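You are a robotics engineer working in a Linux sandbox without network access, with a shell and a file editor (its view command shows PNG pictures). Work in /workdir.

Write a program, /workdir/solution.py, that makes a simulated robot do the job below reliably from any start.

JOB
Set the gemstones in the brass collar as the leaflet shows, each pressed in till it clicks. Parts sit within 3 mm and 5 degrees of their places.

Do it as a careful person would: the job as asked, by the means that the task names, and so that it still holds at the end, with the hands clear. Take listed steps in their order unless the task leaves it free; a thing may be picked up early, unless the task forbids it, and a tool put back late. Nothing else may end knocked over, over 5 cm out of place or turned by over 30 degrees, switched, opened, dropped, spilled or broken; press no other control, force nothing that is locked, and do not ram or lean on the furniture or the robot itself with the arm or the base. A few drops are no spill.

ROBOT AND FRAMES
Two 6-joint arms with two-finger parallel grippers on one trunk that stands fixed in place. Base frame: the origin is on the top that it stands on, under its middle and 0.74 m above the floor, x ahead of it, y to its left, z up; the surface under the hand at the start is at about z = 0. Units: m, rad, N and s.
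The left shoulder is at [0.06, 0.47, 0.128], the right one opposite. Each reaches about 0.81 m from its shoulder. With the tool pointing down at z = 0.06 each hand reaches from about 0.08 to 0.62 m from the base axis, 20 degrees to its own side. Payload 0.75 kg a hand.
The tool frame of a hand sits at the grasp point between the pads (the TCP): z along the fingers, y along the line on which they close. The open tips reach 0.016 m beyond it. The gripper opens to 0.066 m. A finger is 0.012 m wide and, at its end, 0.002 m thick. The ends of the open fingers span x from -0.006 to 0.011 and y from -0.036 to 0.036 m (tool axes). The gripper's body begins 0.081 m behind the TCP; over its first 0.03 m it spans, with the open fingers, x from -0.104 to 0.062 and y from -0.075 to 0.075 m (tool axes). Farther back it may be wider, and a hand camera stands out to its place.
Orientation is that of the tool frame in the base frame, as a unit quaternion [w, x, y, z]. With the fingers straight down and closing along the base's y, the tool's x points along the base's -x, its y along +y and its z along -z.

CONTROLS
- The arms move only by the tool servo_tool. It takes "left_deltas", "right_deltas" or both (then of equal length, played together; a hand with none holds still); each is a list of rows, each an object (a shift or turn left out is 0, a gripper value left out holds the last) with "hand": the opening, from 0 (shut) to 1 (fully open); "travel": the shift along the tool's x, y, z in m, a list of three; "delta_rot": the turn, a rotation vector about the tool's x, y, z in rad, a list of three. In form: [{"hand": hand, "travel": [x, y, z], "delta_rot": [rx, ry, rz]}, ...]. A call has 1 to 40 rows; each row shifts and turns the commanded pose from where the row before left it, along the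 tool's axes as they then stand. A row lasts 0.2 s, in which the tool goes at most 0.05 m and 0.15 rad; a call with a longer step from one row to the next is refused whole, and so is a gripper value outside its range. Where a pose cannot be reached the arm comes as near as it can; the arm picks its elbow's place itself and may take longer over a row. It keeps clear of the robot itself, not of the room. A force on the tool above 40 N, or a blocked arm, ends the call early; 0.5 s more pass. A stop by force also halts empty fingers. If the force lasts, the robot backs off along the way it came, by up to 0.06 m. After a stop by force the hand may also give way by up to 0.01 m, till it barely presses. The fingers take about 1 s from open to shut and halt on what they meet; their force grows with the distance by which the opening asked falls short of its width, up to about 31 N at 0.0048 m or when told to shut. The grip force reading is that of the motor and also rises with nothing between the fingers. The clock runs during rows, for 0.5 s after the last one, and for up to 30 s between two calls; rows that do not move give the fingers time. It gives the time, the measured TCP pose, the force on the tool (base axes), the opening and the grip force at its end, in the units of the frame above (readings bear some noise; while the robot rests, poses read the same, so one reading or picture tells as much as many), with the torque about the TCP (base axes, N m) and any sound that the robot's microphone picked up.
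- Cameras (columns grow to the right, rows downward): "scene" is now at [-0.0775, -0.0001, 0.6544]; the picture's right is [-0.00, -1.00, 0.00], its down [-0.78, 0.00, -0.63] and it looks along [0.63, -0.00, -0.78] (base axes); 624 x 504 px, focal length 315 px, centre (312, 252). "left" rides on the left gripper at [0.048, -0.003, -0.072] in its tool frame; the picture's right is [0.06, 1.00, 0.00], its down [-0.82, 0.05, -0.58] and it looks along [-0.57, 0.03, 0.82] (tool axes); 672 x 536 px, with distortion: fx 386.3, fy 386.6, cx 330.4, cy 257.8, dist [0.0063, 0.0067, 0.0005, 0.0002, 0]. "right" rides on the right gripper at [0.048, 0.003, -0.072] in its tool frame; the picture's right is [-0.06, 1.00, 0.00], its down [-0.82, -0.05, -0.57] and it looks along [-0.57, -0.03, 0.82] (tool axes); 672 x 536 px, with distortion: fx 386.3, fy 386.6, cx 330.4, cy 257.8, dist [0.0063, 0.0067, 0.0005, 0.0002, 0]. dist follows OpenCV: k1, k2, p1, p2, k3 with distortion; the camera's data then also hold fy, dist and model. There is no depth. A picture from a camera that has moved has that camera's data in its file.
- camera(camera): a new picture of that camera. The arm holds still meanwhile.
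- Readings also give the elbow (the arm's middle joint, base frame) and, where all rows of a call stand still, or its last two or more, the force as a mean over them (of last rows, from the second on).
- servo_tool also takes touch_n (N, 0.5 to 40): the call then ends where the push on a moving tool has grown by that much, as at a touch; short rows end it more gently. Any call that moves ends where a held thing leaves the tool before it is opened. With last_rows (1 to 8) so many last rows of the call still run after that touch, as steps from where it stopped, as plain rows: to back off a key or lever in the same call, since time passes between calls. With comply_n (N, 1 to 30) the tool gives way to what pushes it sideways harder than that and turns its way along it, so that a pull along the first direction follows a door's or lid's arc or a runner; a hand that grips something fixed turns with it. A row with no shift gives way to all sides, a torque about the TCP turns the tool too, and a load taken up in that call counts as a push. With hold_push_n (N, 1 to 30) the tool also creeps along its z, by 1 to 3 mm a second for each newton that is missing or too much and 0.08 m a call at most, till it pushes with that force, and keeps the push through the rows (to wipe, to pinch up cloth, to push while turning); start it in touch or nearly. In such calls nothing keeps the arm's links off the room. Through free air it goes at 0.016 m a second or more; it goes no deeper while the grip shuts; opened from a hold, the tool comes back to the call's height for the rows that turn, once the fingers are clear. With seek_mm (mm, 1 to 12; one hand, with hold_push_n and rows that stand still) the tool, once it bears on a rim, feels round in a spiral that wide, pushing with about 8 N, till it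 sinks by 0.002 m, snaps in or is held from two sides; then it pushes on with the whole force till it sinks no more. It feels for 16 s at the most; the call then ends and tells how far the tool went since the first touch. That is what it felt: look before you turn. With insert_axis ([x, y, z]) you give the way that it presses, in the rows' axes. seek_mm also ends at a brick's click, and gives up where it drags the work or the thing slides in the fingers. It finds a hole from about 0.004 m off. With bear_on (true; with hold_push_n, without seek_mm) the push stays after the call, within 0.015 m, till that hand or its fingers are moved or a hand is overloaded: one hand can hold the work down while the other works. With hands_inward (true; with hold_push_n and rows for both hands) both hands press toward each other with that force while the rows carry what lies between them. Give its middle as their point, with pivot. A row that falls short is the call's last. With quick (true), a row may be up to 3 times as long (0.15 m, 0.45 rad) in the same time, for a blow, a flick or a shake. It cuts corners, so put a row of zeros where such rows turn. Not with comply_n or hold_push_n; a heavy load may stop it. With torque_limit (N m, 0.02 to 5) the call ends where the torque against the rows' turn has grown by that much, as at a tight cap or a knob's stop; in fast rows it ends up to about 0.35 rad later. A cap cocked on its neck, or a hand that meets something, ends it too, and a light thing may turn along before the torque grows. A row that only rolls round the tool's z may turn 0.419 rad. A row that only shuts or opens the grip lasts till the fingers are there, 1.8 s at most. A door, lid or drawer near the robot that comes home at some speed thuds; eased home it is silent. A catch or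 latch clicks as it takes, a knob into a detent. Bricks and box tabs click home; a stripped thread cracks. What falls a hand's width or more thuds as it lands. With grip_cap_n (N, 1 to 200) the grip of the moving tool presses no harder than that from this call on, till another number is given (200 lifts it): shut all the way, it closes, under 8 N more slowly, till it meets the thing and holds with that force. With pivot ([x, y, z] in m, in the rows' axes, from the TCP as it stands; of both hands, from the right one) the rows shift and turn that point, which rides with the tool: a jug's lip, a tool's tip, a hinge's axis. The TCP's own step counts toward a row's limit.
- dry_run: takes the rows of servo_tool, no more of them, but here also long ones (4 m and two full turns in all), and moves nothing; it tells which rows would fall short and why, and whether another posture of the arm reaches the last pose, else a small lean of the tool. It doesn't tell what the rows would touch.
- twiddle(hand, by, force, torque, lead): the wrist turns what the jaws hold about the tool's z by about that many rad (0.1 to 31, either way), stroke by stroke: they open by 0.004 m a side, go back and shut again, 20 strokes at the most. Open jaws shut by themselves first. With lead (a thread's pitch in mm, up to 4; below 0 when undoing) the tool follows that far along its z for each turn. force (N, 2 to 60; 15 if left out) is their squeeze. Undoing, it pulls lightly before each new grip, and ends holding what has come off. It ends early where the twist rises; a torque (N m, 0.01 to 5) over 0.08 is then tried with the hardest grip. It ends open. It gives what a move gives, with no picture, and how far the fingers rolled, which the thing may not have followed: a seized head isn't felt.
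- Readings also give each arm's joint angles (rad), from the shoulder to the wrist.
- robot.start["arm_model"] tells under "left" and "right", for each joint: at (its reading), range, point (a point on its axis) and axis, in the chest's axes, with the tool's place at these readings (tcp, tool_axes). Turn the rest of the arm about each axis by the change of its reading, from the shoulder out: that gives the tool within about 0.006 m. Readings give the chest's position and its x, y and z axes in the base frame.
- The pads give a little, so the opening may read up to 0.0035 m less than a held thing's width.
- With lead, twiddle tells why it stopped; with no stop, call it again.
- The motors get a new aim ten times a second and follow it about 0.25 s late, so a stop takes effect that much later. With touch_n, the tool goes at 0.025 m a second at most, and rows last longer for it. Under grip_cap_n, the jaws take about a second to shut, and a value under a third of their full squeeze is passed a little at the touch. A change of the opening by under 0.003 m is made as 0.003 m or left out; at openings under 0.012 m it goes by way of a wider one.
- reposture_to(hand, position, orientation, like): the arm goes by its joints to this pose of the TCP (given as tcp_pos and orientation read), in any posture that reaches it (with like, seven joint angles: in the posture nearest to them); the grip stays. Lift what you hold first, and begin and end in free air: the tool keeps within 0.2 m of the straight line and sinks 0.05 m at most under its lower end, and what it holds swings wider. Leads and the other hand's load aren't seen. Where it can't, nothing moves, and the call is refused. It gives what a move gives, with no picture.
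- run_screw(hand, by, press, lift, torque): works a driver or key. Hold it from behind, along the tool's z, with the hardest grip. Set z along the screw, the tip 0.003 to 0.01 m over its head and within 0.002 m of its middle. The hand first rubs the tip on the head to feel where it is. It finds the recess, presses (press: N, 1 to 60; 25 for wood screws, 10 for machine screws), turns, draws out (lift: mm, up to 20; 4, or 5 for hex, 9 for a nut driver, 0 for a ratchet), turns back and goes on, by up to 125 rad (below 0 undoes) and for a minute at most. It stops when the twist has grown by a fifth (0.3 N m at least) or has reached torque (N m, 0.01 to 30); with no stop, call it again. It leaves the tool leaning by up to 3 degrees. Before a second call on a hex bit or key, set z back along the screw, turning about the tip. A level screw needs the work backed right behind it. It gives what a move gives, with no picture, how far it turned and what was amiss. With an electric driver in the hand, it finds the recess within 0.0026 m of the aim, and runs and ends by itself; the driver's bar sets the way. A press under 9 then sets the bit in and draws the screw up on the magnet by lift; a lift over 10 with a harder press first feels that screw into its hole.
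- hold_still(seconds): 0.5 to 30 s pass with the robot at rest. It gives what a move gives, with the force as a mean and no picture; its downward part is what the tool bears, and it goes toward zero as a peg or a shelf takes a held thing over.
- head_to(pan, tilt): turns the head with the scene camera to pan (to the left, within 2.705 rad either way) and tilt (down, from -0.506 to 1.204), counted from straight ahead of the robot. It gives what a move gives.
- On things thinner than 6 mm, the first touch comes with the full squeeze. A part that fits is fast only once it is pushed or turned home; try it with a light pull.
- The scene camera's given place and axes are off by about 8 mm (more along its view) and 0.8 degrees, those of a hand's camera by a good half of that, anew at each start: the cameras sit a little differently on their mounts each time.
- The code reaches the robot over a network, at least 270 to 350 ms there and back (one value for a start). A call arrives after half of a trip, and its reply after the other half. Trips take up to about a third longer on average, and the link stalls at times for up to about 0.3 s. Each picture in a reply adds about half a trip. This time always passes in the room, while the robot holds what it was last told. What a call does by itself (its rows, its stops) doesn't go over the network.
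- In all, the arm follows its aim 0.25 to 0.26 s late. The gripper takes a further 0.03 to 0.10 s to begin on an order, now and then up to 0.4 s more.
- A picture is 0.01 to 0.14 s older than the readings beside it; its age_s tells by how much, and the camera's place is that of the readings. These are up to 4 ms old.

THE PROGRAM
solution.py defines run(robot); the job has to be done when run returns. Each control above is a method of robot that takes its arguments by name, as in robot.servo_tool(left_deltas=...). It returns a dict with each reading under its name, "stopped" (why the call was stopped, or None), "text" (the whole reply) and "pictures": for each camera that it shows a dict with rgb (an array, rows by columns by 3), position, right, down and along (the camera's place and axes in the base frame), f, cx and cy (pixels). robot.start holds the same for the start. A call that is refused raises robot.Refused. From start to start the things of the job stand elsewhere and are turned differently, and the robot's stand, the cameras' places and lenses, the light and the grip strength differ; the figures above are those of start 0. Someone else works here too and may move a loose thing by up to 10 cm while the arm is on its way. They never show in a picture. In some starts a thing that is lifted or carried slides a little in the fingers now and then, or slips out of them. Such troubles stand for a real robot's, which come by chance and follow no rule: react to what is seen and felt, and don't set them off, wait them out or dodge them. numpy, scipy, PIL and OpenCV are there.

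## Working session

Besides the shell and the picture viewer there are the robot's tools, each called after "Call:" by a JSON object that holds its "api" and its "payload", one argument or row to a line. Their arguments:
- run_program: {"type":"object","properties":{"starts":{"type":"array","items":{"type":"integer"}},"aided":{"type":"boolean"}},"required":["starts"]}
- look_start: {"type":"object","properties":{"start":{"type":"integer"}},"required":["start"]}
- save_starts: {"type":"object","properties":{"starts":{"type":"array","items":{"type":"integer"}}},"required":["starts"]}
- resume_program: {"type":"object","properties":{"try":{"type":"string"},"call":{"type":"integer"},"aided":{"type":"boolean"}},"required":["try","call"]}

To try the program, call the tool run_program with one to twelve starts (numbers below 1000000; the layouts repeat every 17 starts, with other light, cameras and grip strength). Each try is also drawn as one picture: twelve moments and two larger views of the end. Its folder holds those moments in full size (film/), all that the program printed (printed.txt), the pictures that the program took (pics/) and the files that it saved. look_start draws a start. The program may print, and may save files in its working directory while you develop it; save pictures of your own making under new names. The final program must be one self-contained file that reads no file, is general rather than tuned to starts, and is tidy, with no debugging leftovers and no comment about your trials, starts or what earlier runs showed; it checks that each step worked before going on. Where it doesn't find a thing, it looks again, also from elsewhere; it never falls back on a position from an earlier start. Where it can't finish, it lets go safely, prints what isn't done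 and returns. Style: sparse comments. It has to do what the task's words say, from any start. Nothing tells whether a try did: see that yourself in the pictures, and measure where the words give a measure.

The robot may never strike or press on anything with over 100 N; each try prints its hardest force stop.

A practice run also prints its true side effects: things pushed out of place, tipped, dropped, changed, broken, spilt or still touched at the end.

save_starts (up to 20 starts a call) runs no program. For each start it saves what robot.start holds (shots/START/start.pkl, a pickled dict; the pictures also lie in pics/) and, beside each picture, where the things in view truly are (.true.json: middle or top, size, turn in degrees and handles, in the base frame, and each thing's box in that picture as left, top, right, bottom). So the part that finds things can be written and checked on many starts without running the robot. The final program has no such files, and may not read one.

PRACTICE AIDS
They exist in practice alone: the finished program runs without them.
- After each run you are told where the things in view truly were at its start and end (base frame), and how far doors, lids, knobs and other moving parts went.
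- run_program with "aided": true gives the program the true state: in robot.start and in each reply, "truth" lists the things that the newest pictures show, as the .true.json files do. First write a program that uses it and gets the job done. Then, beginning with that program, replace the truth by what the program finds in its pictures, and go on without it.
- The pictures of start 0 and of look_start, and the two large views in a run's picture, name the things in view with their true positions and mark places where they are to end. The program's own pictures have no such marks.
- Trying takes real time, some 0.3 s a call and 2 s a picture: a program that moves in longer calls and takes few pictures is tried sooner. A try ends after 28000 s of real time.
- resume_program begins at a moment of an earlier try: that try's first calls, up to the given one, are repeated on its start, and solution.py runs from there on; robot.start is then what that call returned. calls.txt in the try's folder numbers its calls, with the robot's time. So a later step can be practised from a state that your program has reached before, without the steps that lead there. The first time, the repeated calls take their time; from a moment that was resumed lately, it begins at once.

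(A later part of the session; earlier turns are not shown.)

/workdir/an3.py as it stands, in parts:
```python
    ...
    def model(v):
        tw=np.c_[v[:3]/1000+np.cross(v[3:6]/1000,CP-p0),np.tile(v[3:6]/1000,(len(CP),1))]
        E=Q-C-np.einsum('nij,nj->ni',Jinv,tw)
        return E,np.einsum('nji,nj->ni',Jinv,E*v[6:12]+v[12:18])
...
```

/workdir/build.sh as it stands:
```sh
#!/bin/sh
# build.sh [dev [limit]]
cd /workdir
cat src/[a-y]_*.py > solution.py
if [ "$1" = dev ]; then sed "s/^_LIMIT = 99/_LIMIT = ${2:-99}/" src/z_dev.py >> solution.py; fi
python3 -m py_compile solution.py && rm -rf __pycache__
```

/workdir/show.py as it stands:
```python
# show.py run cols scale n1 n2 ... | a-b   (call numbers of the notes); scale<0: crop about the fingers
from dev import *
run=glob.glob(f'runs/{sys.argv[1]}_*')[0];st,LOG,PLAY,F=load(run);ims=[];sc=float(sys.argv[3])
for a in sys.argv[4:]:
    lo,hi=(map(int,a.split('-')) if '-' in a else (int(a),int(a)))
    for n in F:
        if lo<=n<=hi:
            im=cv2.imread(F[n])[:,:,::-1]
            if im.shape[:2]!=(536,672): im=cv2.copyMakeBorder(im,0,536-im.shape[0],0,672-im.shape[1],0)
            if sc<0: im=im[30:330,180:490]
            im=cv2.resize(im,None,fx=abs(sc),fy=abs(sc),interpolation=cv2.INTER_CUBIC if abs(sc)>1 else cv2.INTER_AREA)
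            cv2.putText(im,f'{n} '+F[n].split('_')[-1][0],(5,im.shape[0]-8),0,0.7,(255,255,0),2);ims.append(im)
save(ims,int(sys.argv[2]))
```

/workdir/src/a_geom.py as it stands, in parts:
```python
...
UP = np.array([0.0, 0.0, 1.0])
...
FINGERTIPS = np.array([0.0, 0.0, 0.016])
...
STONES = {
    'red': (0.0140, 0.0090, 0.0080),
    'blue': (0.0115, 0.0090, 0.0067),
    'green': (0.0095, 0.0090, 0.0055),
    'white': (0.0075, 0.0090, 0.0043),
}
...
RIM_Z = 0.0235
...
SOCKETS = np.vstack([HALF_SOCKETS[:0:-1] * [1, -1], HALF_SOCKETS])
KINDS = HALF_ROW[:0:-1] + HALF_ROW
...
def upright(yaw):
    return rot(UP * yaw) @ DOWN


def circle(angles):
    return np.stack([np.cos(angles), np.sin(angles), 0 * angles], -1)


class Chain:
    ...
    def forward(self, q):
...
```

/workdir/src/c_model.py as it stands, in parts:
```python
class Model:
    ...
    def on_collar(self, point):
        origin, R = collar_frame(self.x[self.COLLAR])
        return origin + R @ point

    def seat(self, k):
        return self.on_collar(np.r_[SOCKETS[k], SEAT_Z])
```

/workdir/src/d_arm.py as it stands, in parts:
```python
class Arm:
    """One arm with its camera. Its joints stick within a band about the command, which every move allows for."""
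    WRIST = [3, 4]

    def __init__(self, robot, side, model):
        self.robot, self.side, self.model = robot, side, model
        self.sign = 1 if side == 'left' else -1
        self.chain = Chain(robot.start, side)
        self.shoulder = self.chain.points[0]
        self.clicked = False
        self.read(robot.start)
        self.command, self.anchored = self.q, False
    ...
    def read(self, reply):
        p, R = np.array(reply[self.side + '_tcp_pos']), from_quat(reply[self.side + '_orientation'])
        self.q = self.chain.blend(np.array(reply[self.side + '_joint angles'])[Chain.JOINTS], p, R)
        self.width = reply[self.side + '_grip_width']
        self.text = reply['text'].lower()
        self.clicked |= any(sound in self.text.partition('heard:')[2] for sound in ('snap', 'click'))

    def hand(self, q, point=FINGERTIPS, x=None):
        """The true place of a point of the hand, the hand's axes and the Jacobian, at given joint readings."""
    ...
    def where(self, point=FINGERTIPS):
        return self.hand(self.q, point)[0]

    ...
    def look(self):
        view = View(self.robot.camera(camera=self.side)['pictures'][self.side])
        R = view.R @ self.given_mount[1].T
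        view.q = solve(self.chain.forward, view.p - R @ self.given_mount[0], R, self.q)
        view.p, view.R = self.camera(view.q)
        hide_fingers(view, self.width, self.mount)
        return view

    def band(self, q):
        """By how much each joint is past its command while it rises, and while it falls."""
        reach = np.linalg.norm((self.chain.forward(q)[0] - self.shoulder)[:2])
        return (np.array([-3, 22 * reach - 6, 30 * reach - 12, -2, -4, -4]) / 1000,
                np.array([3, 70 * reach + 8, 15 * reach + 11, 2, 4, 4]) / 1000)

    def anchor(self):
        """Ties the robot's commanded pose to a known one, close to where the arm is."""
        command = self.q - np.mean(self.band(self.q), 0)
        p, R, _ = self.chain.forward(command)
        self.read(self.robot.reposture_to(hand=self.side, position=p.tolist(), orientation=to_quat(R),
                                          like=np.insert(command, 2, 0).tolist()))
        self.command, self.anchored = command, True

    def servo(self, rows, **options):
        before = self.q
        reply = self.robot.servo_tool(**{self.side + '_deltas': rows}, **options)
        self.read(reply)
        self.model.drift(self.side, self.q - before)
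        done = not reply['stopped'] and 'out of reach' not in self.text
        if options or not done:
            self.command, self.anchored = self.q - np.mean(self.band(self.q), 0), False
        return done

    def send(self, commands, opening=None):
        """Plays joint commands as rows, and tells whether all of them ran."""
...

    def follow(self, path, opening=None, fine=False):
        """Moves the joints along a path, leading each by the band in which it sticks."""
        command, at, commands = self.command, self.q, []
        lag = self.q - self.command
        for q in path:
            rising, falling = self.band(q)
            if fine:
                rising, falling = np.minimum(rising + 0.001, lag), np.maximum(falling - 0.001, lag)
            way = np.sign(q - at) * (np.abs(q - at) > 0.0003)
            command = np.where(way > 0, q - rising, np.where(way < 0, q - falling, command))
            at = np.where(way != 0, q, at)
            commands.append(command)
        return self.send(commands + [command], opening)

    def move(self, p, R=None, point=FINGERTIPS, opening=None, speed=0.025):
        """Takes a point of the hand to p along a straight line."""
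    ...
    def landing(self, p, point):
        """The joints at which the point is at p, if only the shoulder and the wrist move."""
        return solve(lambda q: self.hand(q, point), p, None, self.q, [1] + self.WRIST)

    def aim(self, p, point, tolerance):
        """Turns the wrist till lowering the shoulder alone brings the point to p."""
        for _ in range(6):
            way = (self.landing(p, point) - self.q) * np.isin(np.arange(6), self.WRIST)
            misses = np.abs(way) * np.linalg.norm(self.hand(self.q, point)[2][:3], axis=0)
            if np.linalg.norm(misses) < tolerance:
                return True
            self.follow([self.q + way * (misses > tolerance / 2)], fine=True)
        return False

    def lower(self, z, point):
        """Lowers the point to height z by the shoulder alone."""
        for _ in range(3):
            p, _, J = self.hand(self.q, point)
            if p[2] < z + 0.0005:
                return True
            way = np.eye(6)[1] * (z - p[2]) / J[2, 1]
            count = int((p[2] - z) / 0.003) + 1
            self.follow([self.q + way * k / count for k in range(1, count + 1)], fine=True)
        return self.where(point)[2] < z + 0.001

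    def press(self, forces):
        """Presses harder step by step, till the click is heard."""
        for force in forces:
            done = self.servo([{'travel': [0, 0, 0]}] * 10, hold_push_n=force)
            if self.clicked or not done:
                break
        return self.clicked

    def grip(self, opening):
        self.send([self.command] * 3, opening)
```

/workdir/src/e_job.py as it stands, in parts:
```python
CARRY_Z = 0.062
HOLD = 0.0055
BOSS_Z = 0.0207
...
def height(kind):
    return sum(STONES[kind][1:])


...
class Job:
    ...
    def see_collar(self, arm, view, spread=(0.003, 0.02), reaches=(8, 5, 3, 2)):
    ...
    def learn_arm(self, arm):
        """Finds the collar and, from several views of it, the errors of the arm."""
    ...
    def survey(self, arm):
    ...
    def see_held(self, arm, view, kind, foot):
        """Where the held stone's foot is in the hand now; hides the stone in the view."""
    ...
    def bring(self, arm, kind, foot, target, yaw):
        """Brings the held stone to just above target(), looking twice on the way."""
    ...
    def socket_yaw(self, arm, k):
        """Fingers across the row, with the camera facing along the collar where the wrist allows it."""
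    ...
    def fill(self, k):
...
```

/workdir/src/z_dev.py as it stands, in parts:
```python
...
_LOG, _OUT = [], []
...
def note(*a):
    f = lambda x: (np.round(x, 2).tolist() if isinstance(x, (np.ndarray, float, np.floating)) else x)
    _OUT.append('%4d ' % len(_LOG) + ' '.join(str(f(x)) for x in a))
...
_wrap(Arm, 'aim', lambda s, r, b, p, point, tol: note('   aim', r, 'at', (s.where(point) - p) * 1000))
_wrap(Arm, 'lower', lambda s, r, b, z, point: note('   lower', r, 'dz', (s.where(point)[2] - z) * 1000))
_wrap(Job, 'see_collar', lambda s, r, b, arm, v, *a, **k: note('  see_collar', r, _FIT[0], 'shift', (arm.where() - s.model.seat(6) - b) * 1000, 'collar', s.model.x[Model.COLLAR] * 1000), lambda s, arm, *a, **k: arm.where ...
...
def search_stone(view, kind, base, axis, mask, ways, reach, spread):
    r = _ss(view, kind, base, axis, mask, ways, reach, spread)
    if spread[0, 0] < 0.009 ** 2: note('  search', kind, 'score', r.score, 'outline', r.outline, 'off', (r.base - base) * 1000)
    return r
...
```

View /workdir/tmp/a.png

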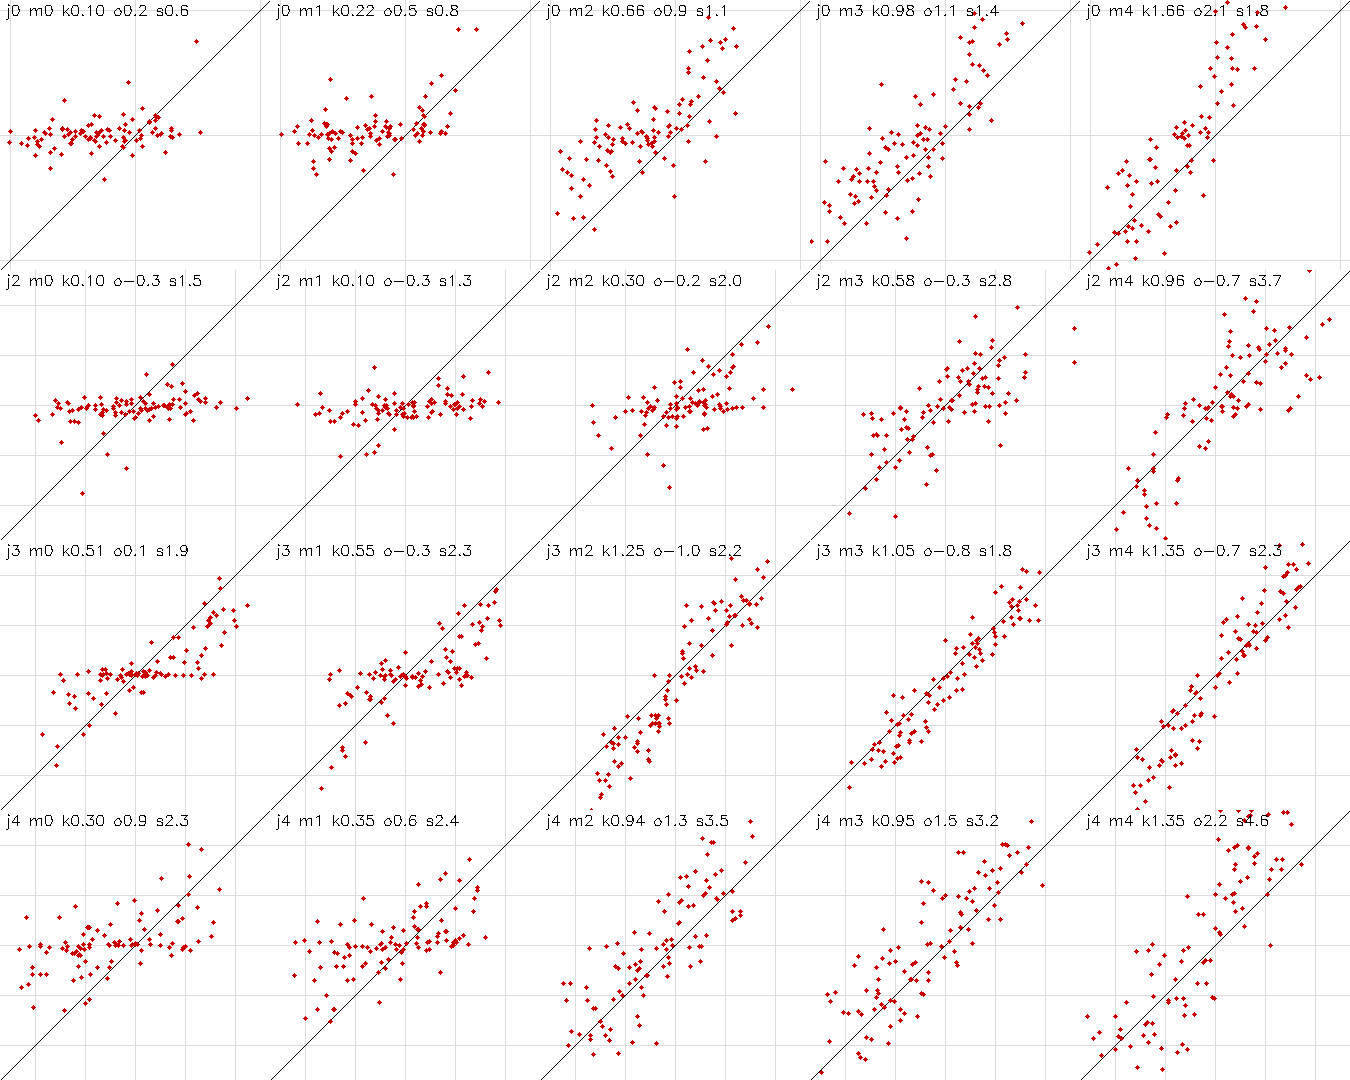

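```bash
cd /workdir && python3 - <<'EOF'
s=open('src/d_arm.py').read()
a=s.index('    def band(self, q):');b=s.index('    def anchor(self):')
s=s[:a]+'''    def band(self, q):
        """By how much each joint is past its command while it rises, and while it falls."""
        reach = np.linalg.norm((self.chain.forward(q)[0] - self.shoulder)[:2])
        return (np.array([-2, 22 * reach - 6, 30 * reach - 13, -2, -2, -4]) / 1000,
                np.array([3, 70 * reach + 8, 15 * reach + 6, 2, 4, 4]) / 1000)

    def at_rest(self):
        """The command that keeps the arm where it is."""
        return self.q - np.mean(self.band(self.q), 0)

'''+s[b:]
s=s.replace("command = self.q - np.mean(self.band(self.q), 0)\n        p, R","command = self.at_rest()\n        p, R")
s=s.replace("self.command, self.anchored = self.q - np.mean(self.band(self.q), 0), False","self.command, self.anchored = self.at_rest(), False")
s=s.replace("def follow(self, path, opening=None, fine=False):","def follow(self, path, opening=None):")
s=s.replace("        lag = self.q - self.command\n","")
s=s.replace("""            if fine:
                rising, falling = np.minimum(rising + 0.001, lag), np.maximum(falling - 0.001, lag)
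""","")
s=s.replace("""        return self.send(commands + [command], opening)""","""        return self.send(commands + [command, command, at - np.mean(self.band(at), 0)], opening)""")
a=s.index('    def aim(self')
s=s[:a]+'''    def aim(self, p, point, tolerance):
        """Turns the wrist till lowering the shoulder alone brings the point to p."""
        bias = np.zeros(6)
        for _ in range(10):
            goal = self.landing(p, point)
            way = (goal - self.q) * self.WRIST
            misses = np.abs(way) * np.linalg.norm(self.hand(self.q, point)[2][:3], axis=0)
            if np.linalg.norm(misses) < tolerance:
                return True
            turning = misses > tolerance / 2
            command = self.at_rest() + way * turning + bias
            shake = 0.008 * np.sign(way) * turning
            self.send([command + k * shake for k in (2, -1, 0.5, 0)])
            bias += 0.3 * (goal - self.q) * turning
        return False

    def lower(self, z, point, tries=3):
        """Lowers the point to height z by the shoulder alone."""
        for extra in range(tries):
            p, _, J = self.hand(self.q, point)
            if p[2] < z + 0.0005:
                return True
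            edge = self.at_rest()
            edge[1] = self.q[1] - self.band(self.q)[0][1] + 0.002 * extra
            way = np.eye(6)[1] * (z - p[2]) / J[2, 1]
            count = int((p[2] - z) / 0.003) + 1
            self.send([edge + way * k / count for k in range(count + 1)])
        return self.where(point)[2] < z + 0.0005

    def bearing(self, force, point):
        """The change of command that makes a point of the hand push straight down with about that force."""
        return -force * self.hand(self.q, point)[2][2] / self.STIFFNESS

    def press(self, forces):
        """Presses harder step by step, till the click is heard."""
        for force in forces:
            done = self.servo([{'travel': [0, 0, 0]}] * 10, hold_push_n=force)
            if self.clicked or not done:
                break
        return self.clicked

    def grip(self, opening):
        self.send([self.at_rest()])
        self.send([self.command] * 3, opening)
'''
s=s.replace("    WRIST = [3, 4]\n","    WRIST = np.array([0, 0, 0, 1, 1, 0])\n    STIFFNESS = np.array([60, 120, 160, 25, 30, 20])\n")
s=s.replace("self.q, [1] + self.WRIST)","self.q, [1, 3, 4])")
open('src/d_arm.py','w').write(s)
s=open('src/e_job.py').read()
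s=s.replace("HOLD = 0.0055","HOLD = 0.0063")
open('src/e_job.py','w').write(s)
EOF
cat > src/x_exp.py <<'EOF'


_rng = np.random.default_rng(1)
def _stir(arm, centre, sizes):
    angles = np.arange(len(sizes)) * 2 * np.pi / 8
    arm.send([centre + s * np.array([0, 0, 0, np.cos(a), np.sin(a), 0]) for s, a in zip(sizes, angles)] + [centre])

def _set_stone(self, arm, k, foot):
    kind = KINDS[k]
    yaw = self.socket_yaw(arm, k)
    lip = lambda: self.model.on_collar(np.r_[SOCKETS[k], RIM_Z])
    foot = self.bring(arm, kind, foot, lip, yaw)
    arm.clicked = False
    for n in range(9):
        a = _rng.uniform(0, 7); off = circle(np.array(a)) * _rng.uniform(0.0003, 0.0022) * (n < 8)
        arm.move(lip() + UP * 0.004, upright(yaw), foot, speed=0.004)
        view = arm.look()
        foot = self.see_held(arm, view, kind, foot)
        self.see_collar(arm, view)
        arm.aim(lip() + off, foot, 0.0007)
        before = arm.where(foot) - lip()
        arm.lower(lip()[2] - 0.005, foot, 1)
        landed = arm.where(foot) - lip()
        centre = arm.command.copy()
        centre[3:5] += (arm.landing(lip() + off, foot) - arm.q)[3:5]
        centre[1] += 0.004
        _stir(arm, centre, np.r_[np.linspace(0.006, 0.02, 8), np.linspace(0.02, 0.0, 16)])
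        stirred = arm.where(foot) - lip()
        note('LAND', kind, k, 'off', off[:2] * 1000, 'before', before * 1000, 'landed', landed * 1000, 'stirred', stirred * 1000, _LOG[-1][2][arm.side + '_force'], arm.clicked)
        if arm.clicked: break
        self.model.P[[30, 31, 32], [30, 31, 32]] += np.array([0.0005, 0.0005, 0.005]) ** 2
    rest = arm.at_rest()
    for f in range(4, 25, 2):
        if arm.clicked: break
        ok = arm.send([rest + arm.bearing(f, foot)] * 4)
        note('PUSH', f, (arm.where(foot) - lip()) * 1000, _LOG[-1][2][arm.side + '_force'], arm.clicked)
        if not ok or arm.where(foot)[2] < lip()[2] - 0.005: break
    if not arm.anchored: arm.anchor()
    arm.grip(2 * STONES[kind][0] + 0.008)
    at = arm.where()
    arm.move(np.r_[at[:2], CARRY_Z - 0.005], speed=0.01)
    self.filled.append(k)
    self.model.P[[30, 31, 32], [30, 31, 32]] += np.array([0.001, 0.001, 0.01]) ** 2
    view = arm.look()
    self.see_collar(arm, view)
    search_stone(view, kind, self.model.seat(k), UP, view.hidden, np.eye(3)[:2], 0.002, np.eye(3) * 0.001 ** 2)
    return arm.clicked
Job.set_stone = _set_stone
def _exp(self):
    for arm in (self.right, self.left):
        self.learn_arm(arm)
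        self.survey(arm)
    for k in (6, 8, 12, 10, 5, 1, 3): self.fill(k)
Job.run = _exp
EOF
./build.sh dev
```

```text
(no output)
```

Call:
{"api": "run_program", "payload": {
  "starts": [5]
}}

```text
start 5: the program ran to its end; ended at 128 s after 55 calls; force stops 0; side effects: jc stone0 is still touched; picture: runs/012_start5/film.png
truly, at the start (base frame, m): red gemstone middle [0.252, 0.294, 0.014], turned -87.0 degrees; white gemstone middle [0.079, -0.176, 0.012], turned -79.0 degrees; white gemstone middle [0.093, -0.25, 0.012], turned -79.0 degrees; blue gemstone middle [0.313, 0.242, 0.013], turned -87.0 degrees; blue gemstone middle [0.191, 0.342, 0.013], turned -87.0 degrees; white gemstone middle [0.135, -0.177, 0.012], turned -79.0 degrees; white gemstone middle [0.149, -0.25, 0.012], turned -79.0 degrees; green gemstone middle [0.307, 0.349, 0.012], turned -87.0 degrees; green gemstone middle [0.197, 0.236, 0.012], turned -87.0 degrees; white gemstone middle [0.191, -0.177, 0.012], turned -79.0 degrees; white gemstone middle [0.205, -0.25, 0.012], turned -79.0 degrees; green gemstone middle [0.255, 0.238, 0.012], turned -87.0 degrees; green gemstone middle [0.249, 0.349, 0.012], turned -87.0 degrees; brass collar middle [0.263, 0.01, 0.024], turned -90.0 degrees; leaflet middle [0.523, 0.27, 0.133], turned -100.0 degrees; large stone tray middle [0.252, 0.294, 0.006], turned -87.0 degrees
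truly, at the end (base frame, m): red gemstone middle [0.202, 0.009, 0.03], turned -97.0 degrees; white gemstone middle [0.079, -0.176, 0.012], turned -79.0 degrees; white gemstone middle [0.093, -0.25, 0.012], turned -79.0 degrees; blue gemstone middle [0.313, 0.242, 0.013], turned -87.0 degrees; blue gemstone middle [0.191, 0.342, 0.013], turned -87.0 degrees; white gemstone middle [0.135, -0.177, 0.012], turned -79.0 degrees; white gemstone middle [0.149, -0.25, 0.012], turned -79.0 degrees; green gemstone middle [0.307, 0.349, 0.012], turned -87.0 degrees; green gemstone middle [0.197, 0.236, 0.012], turned -87.0 degrees; white gemstone middle [0.191, -0.177, 0.012], turned -79.0 degrees; white gemstone middle [0.205, -0.25, 0.012], turned -79.0 degrees; green gemstone middle [0.255, 0.238, 0.012], turned -87.0 degrees; green gemstone middle [0.249, 0.349, 0.012], turned -87.0 degrees; brass collar middle [0.262, 0.009, 0.024], turned -90.0 degrees; small stone tray middle [0.144, -0.221, 0.006], turned -79.0 degrees; large stone tray middle [0.252, 0.294, 0.006], turned -87.0 degrees
Traceback (most recent call last):
  File "solution.py", line 1049, in run
    try: _run(_Spy(robot))
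         ~~~~^^^^^^^^^^^^^
  File "solution.py", line 934, in run
    Job(robot).run()
    ~~~~~~~~~~~~~~^^
  File "solution.py", line 987, in _exp
    for k in (6, 8, 12, 10, 5, 1, 3): self.fill(k)
                                      ~~~~~~~~~^^^
  File "solution.py", line 921, in fill
    return self.set_stone(arm, k, foot)
           ~~~~~~~~~~~~~~^^^^^^^^^^^^^^
  File "solution.py", line 1018, in g
    r = f(s, *a, **k); after(s, r, b, *a, **k); return r
  File "solution.py", line 956, in _set_stone
    arm.lower(lip()[2] - 0.005, foot, 1)
    ~~~~~~~~~^^^^^^^^^^^^^^^^^^^^^^^^^^^
  File "solution.py", line 1018, in g
    r = f(s, *a, **k); after(s, r, b, *a, **k); return r
                       ~~~~~^^^^^^^^^^^^^^^^^^
TypeError: <lambda>() takes 5 positional arguments but 6 were given
```

```bash
cd /workdir && grep -E "LAND|PUSH|SET|TEXT|PICKED|Trace|Error" runs/012_start5/notes.txt | cut -c1-220
```

```text
  46 PICKED [1.83, -0.0, 22.04]
  46 SETTING left 6 red
  50    TEXT stopped in row 4 (left hand): the held thing left the tool; the commanded pose is now the measured one ['stopped in row 4 (left hand): the held thing left the tool; the commanded pose is now the measured one
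  55    TEXT None ['heard: snap']
  55 Traceback (most recent call last):
TypeError: <lambda>() takes 5 positional arguments but 6 were given
```

```bash
cd /workdir && tail -45 runs/012_start5/notes.txt | head -32| cut -c1-220; python3 show.py 012 3 -1.4 38-55
```

```text
  47       l tip [255.03, 289.7, 57.94] lag [1, 26, 5, 1, -13, 4] F [3.6, -3.8, -1.8] w 26.6 32.7
  47    move err [0.65, -1.02, -4.06]
  48       l tip [205.49, 7.28, 62.2] lag [-3, 21, 11, -3, -2, -4] F [1.1, 0.0, 0.2] w 26.6 32.6
  48    move err [2.07, 0.78, 0.2]
  49   search red score 0.98 outline 0.94 off [-0.12, 0.01, 2.09]
  49   see_held [1.83, -0.0, 22.04] -> [2.16, 0.02, 23.15]
  49   see_collar True (116, 0.89) shift [-0.16, 0.55, 0.12] collar [262.83, 8.51, 5.21, 0.38]
  50    TEXT stopped in row 4 (left hand): the held thing left the tool; the commanded pose is now the measured one ['stopped in row 4 (left hand): the held thing left the tool; the commanded pose is now the measured one
  50       l tip [203.16, 5.9, 41.59] lag [0, 24, 8, 0, 1, 0] F [1.2, -6.1, 2.0] w 0.0 25.7
  50    move err [0.36, -0.2, 1.54]
  51   search red score 0.75 outline 0.61 off [2.15, 0.08, 9.11]
  51   see_held [2.16, 0.02, 23.15] -> [2.16, 0.02, 23.15]
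  51   see_collar True (63, 0.71) shift [-0.02, 0.12, 0.1] collar [262.67, 8.54, 5.83, 0.35]
  52       l tip [202.88, 5.53, 40.34] lag [-2, 13, 6, 5, 4, 0] F [-3.3, 11.8, 0.8] w 0.0 25.5
  52    move err [0.19, -0.57, 5.32]
  53   search red score 0.75 outline 0.64 off [2.6, 0.23, 8.37]
  53   see_held [2.16, 0.02, 23.15] -> [2.16, 0.02, 23.15]
  53   see_collar True (64, 0.73) shift [0.02, 0.03, -0.0] collar [262.67, 8.51, 5.98, 0.34]
  54       l tip [201.31, 3.3, 40.48] lag [0, 23, 7, 2, 1, 0] F [1.6, -4.6, 2.1] w 0.0 25.6
  54    aim True at [0.45, -1.94, 9.45]
  55    TEXT None ['heard: snap']
  55       l tip [201.47, 2.89, 39.3] lag [-1, -21, 4, 4, 2, -1] F [-2.5, 9.8, 15.4] w 0.0 26.1
  55 Traceback (most recent call last):
  File "solution.py", line 1049, in run
    try: _run(_Spy(robot))
         ~~~~^^^^^^^^^^^^^
  File "solution.py", line 934, in run
    Job(robot).run()
    ~~~~~~~~~~~~~~^^
  File "solution.py", line 987, in _exp
    for k in (6, 8, 12, 10, 5, 1, 3): self.fill(k)
                                      ~~~~~~~~~^^^
```

View /workdir/tmp/a.png

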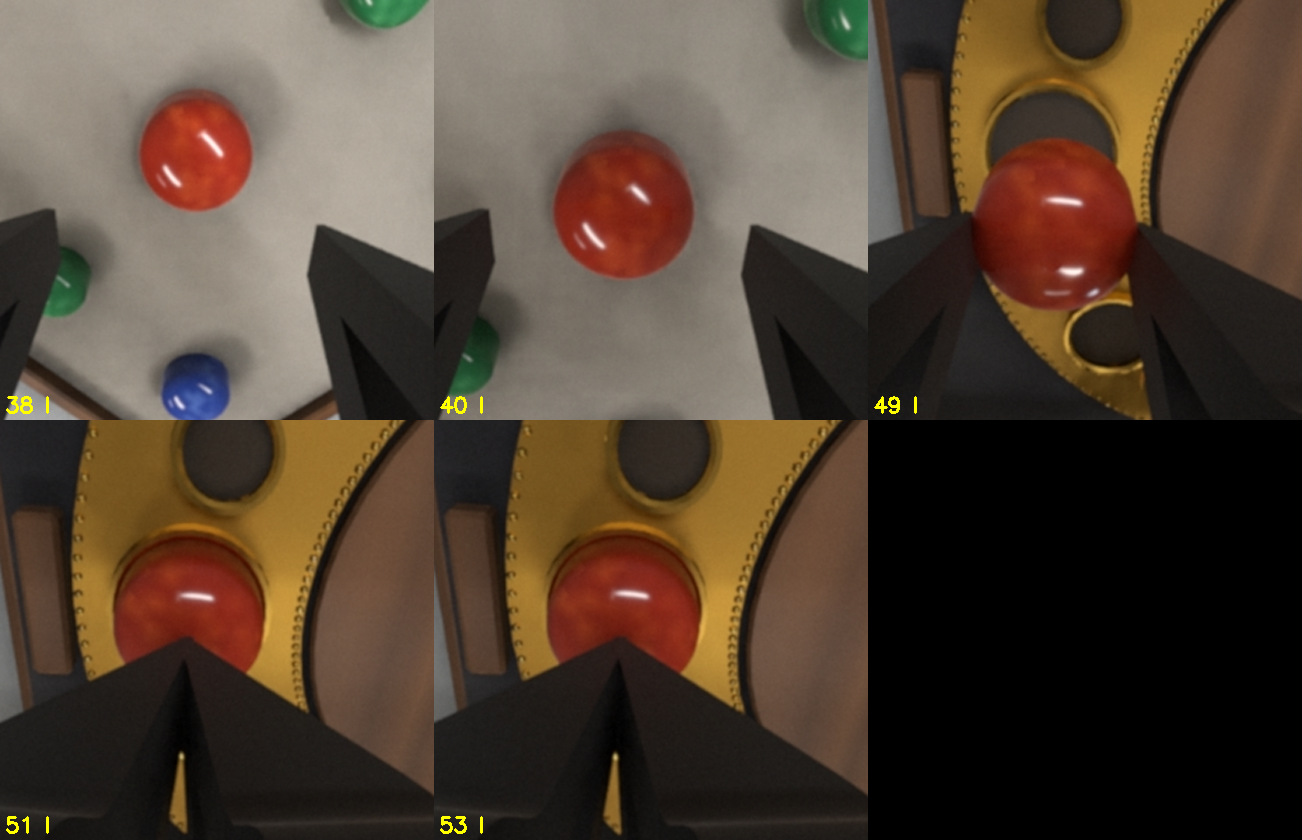

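```bash
cd /workdir && sed -i 's/HOLD = 0.0063/HOLD = 0.0048/' src/e_job.py && sed -i "s/lambda s, r, b, z, point: note/lambda s, r, b, z, point, *a: note/" src/z_dev.py && python3 - <<'EOF'
s=open('src/x_exp.py').read()
a=s.index("    rest = arm.at_rest()\n");b=s.index("Job.set_stone")
s=s[:a]+'''    arm.grip(2 * STONES[kind][0] + 0.008)
    top = lambda: self.model.seat(k) + UP * height(kind)
    arm.move(top() + UP * 0.012, speed=0.01)
    self.filled.append(k)
    view = arm.look()
    self.see_collar(arm, view)
    search_stone(view, kind, self.model.seat(k), UP, view.hidden, np.eye(3)[:2], 0.002, np.eye(3) * 0.001 ** 2)
    if not arm.clicked:
        arm.move(top() + UP * 0.006, upright(yaw), opening=0.004, speed=0.005)
        arm.aim(top(), FINGERTIPS, 0.0008)
        arm.lower(top()[2] - 0.001, FINGERTIPS, 1)
        note('TOUCH', (arm.where() - top()) * 1000, _LOG[-1][2][arm.side + '_force'], arm.clicked, arm.width * 1000)
        arm.look()
        rest = arm.at_rest()
        for f in range(4, 25, 2):
            if arm.clicked: break
            ok = arm.send([rest + arm.bearing(f, FINGERTIPS)] * 4)
            note('PUSH', f, (arm.where() - top()) * 1000, _LOG[-1][2][arm.side + '_force'], arm.clicked, arm.width * 1000)
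            if not ok or arm.where()[2] < top()[2] - 0.003: break
        if not arm.anchored: arm.anchor()
        arm.move(top() + UP * 0.012, speed=0.01)
        arm.grip(2 * STONES[kind][0] + 0.008)
        view = arm.look()
        self.see_collar(arm, view)
        search_stone(view, kind, self.model.seat(k), UP, view.hidden, np.eye(3)[:2], 0.002, np.eye(3) * 0.001 ** 2)
    return arm.clicked
'''+s[b:]
s=s.replace("        if arm.clicked: break\n        self.model.P","        if arm.clicked or arm.width < 0.005: break\n        self.model.P")
open('src/x_exp.py','w').write(s)
EOF
./build.sh dev
```

```text
(no output)
```

Call:
{"api": "run_program", "payload": {
  "starts": [5]
}}

```text
start 5: the program ran to its end; ended at 1467 s after 718 calls; force stops 1, the hardest at 41 N; side effects: none; picture: runs/013_start5/film.png
truly, at the start (base frame, m): red gemstone middle [0.252, 0.294, 0.014], turned -87.0 degrees; white gemstone middle [0.079, -0.176, 0.012], turned -79.0 degrees; white gemstone middle [0.093, -0.25, 0.012], turned -79.0 degrees; blue gemstone middle [0.313, 0.242, 0.013], turned -87.0 degrees; blue gemstone middle [0.191, 0.342, 0.013], turned -87.0 degrees; white gemstone middle [0.135, -0.177, 0.012], turned -79.0 degrees; white gemstone middle [0.149, -0.25, 0.012], turned -79.0 degrees; green gemstone middle [0.307, 0.349, 0.012], turned -87.0 degrees; green gemstone middle [0.197, 0.236, 0.012], turned -87.0 degrees; white gemstone middle [0.191, -0.177, 0.012], turned -79.0 degrees; white gemstone middle [0.205, -0.25, 0.012], turned -79.0 degrees; green gemstone middle [0.255, 0.238, 0.012], turned -87.0 degrees; green gemstone middle [0.249, 0.349, 0.012], turned -87.0 degrees; brass collar middle [0.263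, 0.01, 0.024], turned -90.0 degrees; leaflet middle [0.523, 0.27, 0.133], turned -100.0 degrees; large stone tray middle [0.252, 0.294, 0.006], turned -87.0 degrees
truly, at the end (base frame, m): red gemstone middle [0.203, 0.011, 0.03], turned -132.0 degrees; white gemstone middle [0.079, -0.176, 0.012], turned -79.0 degrees; white gemstone middle [0.093, -0.25, 0.012], turned -79.0 degrees; blue gemstone middle [0.222, 0.062, 0.029], turned -172.0 degrees; blue gemstone middle [0.194, 0.344, 0.013], turned -86.0 degrees; white gemstone middle [0.29, -0.065, 0.028], turned 30.0 degrees; white gemstone middle [0.149, -0.25, 0.012], turned -79.0 degrees; green gemstone middle [0.309, 0.351, 0.012], turned -86.0 degrees; green gemstone middle [0.265, 0.087, 0.028], turned 168.0 degrees; white gemstone middle [0.208, -0.017, 0.028], turned -35.0 degrees; white gemstone middle [0.242, -0.057, 0.028], turned 19.0 degrees; green gemstone middle [0.313, 0.079, 0.03], turned 118.0 degrees; green gemstone middle [0.251, 0.351, 0.012], turned -86.0 degrees; brass collar middle [0.263, 0.011, 0.024], turned -90.0 degrees; large stone tray middle [0.255, 0.296, 0.006], turned -86.0 degrees; small stone tray middle [0.144, -0.221, 0.006], turned -79.0 degrees
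set 6 red True call 119
set 8 blue True call 212
set 12 green False call 357
set 10 green True call 450
set 5 white True call 525
set 1 white True call 614
set 3 white True call 718
```

```bash
cd /workdir && grep -E "LAND|PUSH|SET|TEXT|PICKED|Trace|Error|TOUCH" runs/013_start5/notes.txt | cut -c1-220
```

```text
  45 PICKED [0.31, -0.0, 20.43]
  45 SETTING left 6 red
  55 LAND red 6 off [-1.9, -0.9] before [-1.51, -1.91, 4.29] landed [-1.82, -1.72, 0.63] stirred [-1.57, -2.12, -0.44] [2.3, -10.7, 16.0] False
  61 LAND red 6 off [1.12, 1.78] before [0.91, 1.78, 0.76] landed [1.08, 1.62, -1.6] stirred [1.14, 0.82, -2.4] [1.8, -8.0, 14.1] False
  66 LAND red 6 off [-0.63, 0.9] before [-0.05, 0.15, 2.24] landed [-0.17, 0.33, -1.51] stirred [0.9, 0.77, -1.82] [-1.8, 9.6, 8.3] False
  72 LAND red 6 off [0.95, -0.51] before [1.41, -1.01, 0.34] landed [1.54, -1.13, -1.49] stirred [1.45, -0.58, -1.74] [-0.2, 2.6, 8.1] False
  77 LAND red 6 off [-0.27, -0.23] before [0.5, -0.5, 1.77] landed [0.31, -0.66, -1.2] stirred [-0.24, 0.52, -1.7] [0.1, -1.5, 12.3] False
  82 LAND red 6 off [0.7, -1.12] before [1.41, -1.17, 0.52] landed [1.43, -1.39, 0.5] stirred [0.9, -1.18, -1.58] [-1.3, 5.3, 6.9] False
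  96 LAND red 6 off [-1.21, 1.33] before [-0.07, 1.69, -0.81] landed [0.05, 1.66, -0.82] stirred [0.11, 0.88, -1.05] [3.0, -8.2, 16.3] False
 100 LAND red 6 off [-0.61, 0.99] before [-0.87, 0.94, 1.54] landed [0.41, 0.88, -1.37] stirred [0.53, 1.16, -1.37] [1.2, -2.1, 12.8] False
 105 LAND red 6 off [0.0, 0.0] before [0.14, 0.24, -0.96] landed [0.2, 0.19, -0.99] stirred [0.12, -1.01, -1.08] [2.8, -7.2, 15.3] False
 112 TOUCH [0.71, -0.66, 1.7] [2.1, -9.4, 14.1] False 3.4
 114 PUSH 4 [0.65, -0.64, 1.77] [4.2, -12.7, 13.8] False 3.4
 115    TEXT None ['heard: snap']
 115 PUSH 6 [0.71, -0.01, 0.96] [5.3, -12.8, 15.9] True 3.2
 119 SET 6 red True seat [201.31, 10.12, 21.2]
 128 PICKED [-1.44, 0.0, 18.9]
 128 SETTING left 8 blue
 139 LAND blue 8 off [0.12, 0.79] before [0.3, 1.22, -0.64] landed [0.21, 0.97, -0.67] stirred [0.25, 0.82, -0.66] [-4.0, 10.8, 12.0] False
 144 LAND blue 8 off [0.43, -0.71] before [0.62, -0.55, -0.57] landed [0.3, -0.79, -0.61] stirred [0.35, -1.52, -0.49] [-0.6, 5.8, 12.4] False
 158 LAND blue 8 off [-2.09, -0.55] before [-3.34, -0.81, 0.82] landed [-3.19, -0.91, 0.34] stirred [-3.27, -2.32, -0.11] [-1.8, 4.4, 13.6] False
 165 LAND blue 8 off [1.51, 0.73] before [1.32, 0.14, -0.32] landed [1.5, -0.44, -0.24] stirred [1.38, -0.41, -0.16] [0.3, -0.5, 16.1] False
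 170 LAND blue 8 off [-0.66, -0.5] before [-0.07, -0.7, -0.42] landed [-0.14, -0.69, -0.36] stirred [-0.2, -1.33, -0.06] [-1.3, 8.7, 14.8] False
 178 LAND blue 8 off [0.92, 1.93] before [0.79, 1.58, -0.23] landed [0.9, 1.31, -0.14] stirred [0.13, 0.52, 0.02] [-0.6, -0.1, 17.1] False
 185 LAND blue 8 off [-0.46, -0.24] before [-0.48, -0.69, -0.54] landed [-0.15, -1.23, -0.39] stirred [0.31, -1.47, -0.49] [0.6, 0.0, 16.4] False
 193 LAND blue 8 off [-0.61, -1.67] before [-0.96, -1.52, 0.13] landed [-0.77, -1.46, -0.29] stirred [-0.76, -2.89, -0.29] [-0.7, 6.4, 15.2] False
 199 LAND blue 8 off [-0.0, -0.0] before [0.01, -0.52, -0.31] landed [0.09, -0.65, -0.23] stirred [0.2, -1.25, -0.07] [0.6, -0.5, 17.6] False
 207    TEXT None ['heard: snap']
 207 TOUCH [0.85, -0.96, 0.54] [3.2, -6.2, 14.7] True 3.4
 212 SET 8 blue True seat [218.49, 58.96, 21.48]
 221 PICKED [-0.22, 0.0, 17.7]
 221 SETTING left 12 green
 231 LAND green 12 off [1.25, 0.36] before [1.32, 0.69, -1.31] landed [1.5, 0.35, -1.4] stirred [1.42, -0.12, -1.27] [-2.0, 5.3, 12.2] False
 245 LAND green 12 off [-0.42, -0.03] before [0.06, 0.72, -1.13] landed [0.59, -0.13, -1.02] stirred [1.3, -1.09, -0.91] [5.6, -8.2, 18.8] False
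 259 LAND green 12 off [-0.42, -1.87] before [-1.44, -0.75, -0.69] landed [-0.8, -2.5, -1.26] stirred [-0.95, -2.52, -1.61] [0.2, -0.8, 15.1] False
 267 LAND green 12 off [-0.42, -0.67] before [-0.3, -0.26, -1.3] landed [0.0, -0.51, -1.29] stirred [0.4, -0.6, -1.22] [1.5, 1.0, 17.7] False
 272 LAND green 12 off [1.17, -0.5] before [1.89, -0.83, 0.55] landed [2.13, -0.91, 0.55] stirred [2.23, -1.03, 0.55] [-2.8, 6.4, 15.9] False
 286 LAND green 12 off [-1.57, -0.73] before [-1.93, 0.06, 1.68] landed [-0.56, -2.13, 1.73] stirred [-0.59, -2.63, 1.61] [4.2, -2.4, 20.6] False
 300 LAND green 12 off [0.95, 1.6] before [0.7, 0.87, 0.28] landed [1.33, -0.49, 0.11] stirred [1.49, -0.41, 0.08] [-0.7, 2.0, 18.2] False
 314 LAND green 12 off [0.13, -1.79] before [-0.19, -2.7, -0.32] landed [0.34, -3.12, -0.95] stirred [1.07, -4.18, -2.68] [5.6, -7.3, 18.6] False
 328 LAND green 12 off [0.0, 0.0] before [-2.89, -2.22, -0.45] landed [-2.24, -2.98, -1.24] stirred [-2.0, -2.89, -1.19] [-0.2, -3.3, 21.1] False
 344 TOUCH [-1.32, -3.68, 1.1] [0.0, -1.5, 17.8] False 3.6
 346 PUSH 4 [-1.37, -3.92, 1.12] [3.0, -6.6, 18.9] False 3.8
 347 PUSH 6 [-1.36, -3.83, 1.13] [-1.5, 4.9, 18.1] False 3.8
 348 PUSH 8 [-1.34, -3.79, 1.12] [1.1, -1.9, 23.6] False 3.8
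 349 PUSH 10 [-1.42, -3.81, 1.12] [5.2, -8.1, 31.7] False 4.0
 350 PUSH 12 [-1.31, -3.76, 1.11] [3.3, 0.0, 29.7] False 3.7
 351 PUSH 14 [-1.31, -3.63, 1.03] [5.2, -6.1, 35.1] False 3.6
 352    TEXT stopped in row 2 (left hand): the force on the tool passed its limit at 41 N (the readings are from after the stop); the commanded pose is now the measured one ['stopped in row 2 (left hand): the force on th
 352 PUSH 16 [-1.51, -3.83, 0.93] [-1.9, 2.5, -1.0] False 3.2
 357 SET 12 green False seat [309.74, 79.23, 21.68]
 367 PICKED [0.27, -0.0, 20.12]
 367 SETTING left 10 green
 376 LAND green 10 off [0.1, 0.44] before [0.83, -0.65, 4.67] landed [0.86, 0.3, -1.83] stirred [0.62, -0.32, -2.02] [1.6, -2.4, 11.9] False
 382 LAND green 10 off [1.85, -0.57] before [2.23, -0.97, 3.01] landed [2.16, -0.48, -1.37] stirred [2.49, -0.06, -1.94] [-2.3, 5.2, 10.1] False
 387 LAND green 10 off [1.18, -0.18] before [1.61, -0.98, 2.03] landed [1.5, -0.56, -1.2] stirred [1.46, -0.19, -1.77] [-1.0, 0.9, 10.3] False
 391 LAND green 10 off [-0.11, 0.29] before [0.5, -0.4, 4.2] landed [0.39, 0.54, -1.64] stirred [0.7, 0.02, -1.74] [1.3, -2.9, 14.5] False
 397 LAND green 10 off [-0.32, -1.64] before [0.06, -1.28, 1.26] landed [-0.02, -1.57, 0.16] stirred [0.42, -1.81, -0.42] [-3.5, 7.3, 10.2] False
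 403 LAND green 10 off [0.76, -0.35] before [1.5, -1.4, 4.07] landed [1.37, -0.08, -1.19] stirred [1.22, 0.11, -2.27] [-3.0, 4.8, 10.0] False
 408 LAND green 10 off [0.1, 1.51] before [0.69, 0.68, 1.88] landed [0.73, 1.01, -1.7] stirred [1.46, 0.98, -2.21] [0.2, -1.0, 11.0] False
 422 LAND green 10 off [1.7, -1.29] before [1.23, -0.34, -0.99] landed [1.13, 0.02, -1.35] stirred [0.92, 0.25, -2.25] [-4.7, 7.6, 15.6] False
 433 LAND green 10 off [0.0, 0.0] before [0.42, -0.48, 2.31] landed [0.94, -0.15, -1.65] stirred [0.97, -0.12, -1.52] [-1.1, 0.5, 13.1] False
 441 TOUCH [0.68, -0.99, 1.7] [-6.2, 12.6, 7.4] False 3.7
 443 PUSH 4 [0.67, -1.09, 1.71] [0.1, -0.3, 8.2] False 3.6
 444 PUSH 6 [0.64, -1.08, 1.52] [1.2, -4.0, 14.7] False 3.8
 445 PUSH 8 [0.64, -0.76, 1.5] [-5.4, 7.4, 11.6] False 3.6
 446    TEXT None ['heard: snap']
 446 PUSH 10 [0.61, -0.77, 0.62] [-4.3, 4.6, 18.1] True 3.8
 450 SET 10 green True seat [263.89, 84.77, 21.67]
 464 PICKED [0.29, 0.0, 19.84]
 464 SETTING right 5 white
 473 LAND white 5 off [1.1, -0.02] before [0.83, 0.58, 4.84] landed [0.29, 0.35, -1.11] stirred [0.17, 0.66, -1.28] [1.1, 5.4, 14.4] False
 477 LAND white 5 off [-0.19, -0.29] before [-0.36, -0.07, 0.5] landed [-0.68, -0.12, -0.79] stirred [-0.25, 0.54, -1.47] [-0.4, -0.3, 11.4] False
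 483 LAND white 5 off [0.0, -2.05] before [0.17, -1.6, 1.06] landed [0.38, -1.57, -1.31] stirred [0.64, -1.56, -1.6] [1.0, 1.7, 11.8] False
 488 LAND white 5 off [1.74, -0.94] before [2.25, -0.65, 1.85] landed [2.8, -0.73, 0.37] stirred [2.58, -0.19, 0.1] [-2.3, -7.6, 11.6] False
 492 LAND white 5 off [-0.07, -0.76] before [0.26, -0.36, 0.01] landed [0.14, -0.3, -1.18] stirred [-0.1, 0.64, -1.96] [-2.3, -3.6, 8.9] False
 496 LAND white 5 off [0.43, -0.55] before [-0.01, -0.26, 1.29] landed [0.18, 0.04, -1.68] stirred [0.29, 0.33, -1.77] [3.0, 7.4, 13.6] False
 500 LAND white 5 off [0.37, -0.19] before [0.1, -0.35, -1.33] landed [0.17, 0.05, -1.71] stirred [0.02, 0.35, -1.91] [-0.6, -1.2, 11.5] False
 504 LAND white 5 off [0.54, -0.3] before [-0.08, -0.41, 0.43] landed [0.14, -0.69, -1.77] stirred [0.27, -0.25, -1.95] [-3.3, -9.2, 9.3] False
 509 LAND white 5 off [-0.0, 0.0] before [0.04, 0.09, 0.35] landed [0.03, -0.25, -1.39] stirred [-0.28, 0.3, -1.99] [-2.3, -8.6, 8.1] False
 516 TOUCH [1.1, 1.47, 1.85] [-3.5, -10.4, 4.9] False 3.2
 518 PUSH 4 [1.0, 1.45, 1.76] [-1.7, -3.6, 6.1] False 3.2
 519 PUSH 6 [1.1, 1.65, 1.66] [-2.1, -4.6, 9.5] False 3.4
 520 PUSH 8 [1.1, 1.55, 1.56] [-0.4, -1.1, 14.7] False 3.4
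 521    TEXT None ['heard: snap']
 521 PUSH 10 [0.69, 1.17, 0.75] [1.2, 2.8, 17.9] True 3.2
 525 SET 5 white True seat [207.61, -18.78, 21.62]
 535 PICKED [0.16, -0.0, 20.35]
 535 SETTING right 1 white
 544 LAND white 1 off [0.08, -0.63] before [-0.08, 0.02, 4.65] landed [-0.5, -0.84, -0.95] stirred [0.71, -0.29, -1.46] [-3.3, -4.8, 11.0] False
 549 LAND white 1 off [-0.29, 0.11] before [-0.06, 0.42, 2.37] landed [-0.0, 0.08, -1.11] stirred [-0.07, 0.11, -1.64] [-1.5, -2.4, 12.9] False
 556 LAND white 1 off [-0.29, 1.06] before [0.34, 1.45, 1.93] landed [0.1, 0.43, -1.18] stirred [-0.12, 0.14, -2.31] [-1.1, -2.0, 15.9] False
 566 LAND white 1 off [1.11, 1.02] before [0.32, 0.57, -1.26] landed [0.06, 0.07, -1.86] stirred [-0.1, -0.11, -2.56] [-3.4, -2.4, 15.6] False
 573 LAND white 1 off [-1.49, 0.77] before [-1.14, 0.09, -2.14] landed [-1.15, 0.06, -2.43] stirred [-1.25, 0.24, -2.63] [-4.4, -8.9, 10.6] False
 579 LAND white 1 off [-0.15, -1.11] before [-0.02, -1.48, -1.45] landed [0.42, -1.03, -2.65] stirred [0.8, -1.04, -2.74] [-2.2, -4.5, 8.9] False
 589 LAND white 1 off [1.47, -0.32] before [0.75, -0.41, -0.55] landed [0.47, -0.29, -1.71] stirred [0.66, -0.37, -2.63] [-5.6, -11.0, 10.4] False
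 594 LAND white 1 off [0.78, -0.54] before [0.62, -0.45, -1.07] landed [0.53, -0.53, -1.69] stirred [0.28, -0.36, -2.38] [-4.8, -5.0, 14.4] False
 600 LAND white 1 off [-0.0, -0.0] before [0.44, 0.39, 0.39] landed [0.2, -0.09, -1.89] stirred [0.09, -0.34, -3.01] [-7.8, -13.5, 10.8] False
 606 TOUCH [0.85, 0.12, 0.6] [-6.8, -13.2, 7.9] False 3.8
 608 PUSH 4 [0.83, 0.39, 0.5] [-0.5, 0.2, 10.0] False 4.0
 609 PUSH 6 [0.88, 0.16, 0.31] [1.2, 1.7, 14.6] False 3.8
 610    TEXT None ['heard: snap']
 610 PUSH 8 [0.86, 0.15, -0.57] [-0.9, -3.4, 16.1] True 4.0
 614 SET 1 white True seat [289.02, -67.05, 21.75]
 628 PICKED [2.37, 0.0, 18.08]
 628 SETTING right 3 white
 639 LAND white 3 off [0.59, 0.48] before [0.55, 1.27, 2.06] landed [1.36, 1.99, 1.12] stirred [1.09, 1.96, -0.09] [0.9, 2.9, 19.4] False
 643 LAND white 3 off [-0.1, 0.43] before [-0.01, -0.04, -0.6] landed [0.16, -0.09, -1.29] stirred [-0.21, 0.01, -1.69] [-4.9, -12.2, 15.6] False
 657 LAND white 3 off [-0.41, 1.7] before [-1.33, 0.72, -1.74] landed [-1.3, 0.7, -1.73] stirred [-1.33, 0.69, -1.7] [-9.3, -19.5, 14.2] False
 668 LAND white 3 off [0.09, -0.54] before [0.13, -0.12, -1.04] landed [0.13, 0.04, -1.74] stirred [-0.12, -0.12, -1.85] [-1.3, -2.3, 17.8] False
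 672 LAND white 3 off [-0.96, 0.53] before [-0.48, 0.05, -1.77] landed [-0.47, 0.02, -1.86] stirred [-0.47, 0.04, -1.86] [-2.2, -6.8, 18.4] False
 678 LAND white 3 off [-0.07, -1.16] before [-0.2, -1.36, -1.89] landed [0.42, -0.29, -2.06] stirred [0.4, -0.28, -2.05] [-0.8, -5.1, 16.5] False
 685 LAND white 3 off [-1.08, -1.56] before [-0.96, -1.34, -1.58] landed [-0.56, -0.4, -2.05] stirred [-0.4, -0.1, -1.94] [-0.6, -3.2, 16.1] False
 691 LAND white 3 off [0.36, -0.93] before [0.1, -0.84, -1.32] landed [0.55, -0.24, -1.62] stirred [0.48, -0.26, -1.87] [-4.7, -15.5, 12.4] False
 695 LAND white 3 off [-0.0, 0.0] before [-0.13, -0.0, -1.81] landed [-0.1, -0.0, -1.78] stirred [-0.16, 0.09, -1.88] [-4.0, -12.4, 17.2] False
 711 TOUCH [-0.79, 1.03, 1.2] [-3.8, -14.8, 9.7] False 4.0
 713 PUSH 4 [-0.69, 1.3, 1.12] [-1.7, -7.8, 9.6] False 4.1
 714    TEXT None ['heard: snap']
 714 PUSH 6 [-0.6, 1.36, 0.12] [-2.3, -9.7, 10.5] True 4.0
 718 SET 3 white True seat [240.18, -57.37, 21.8]
```

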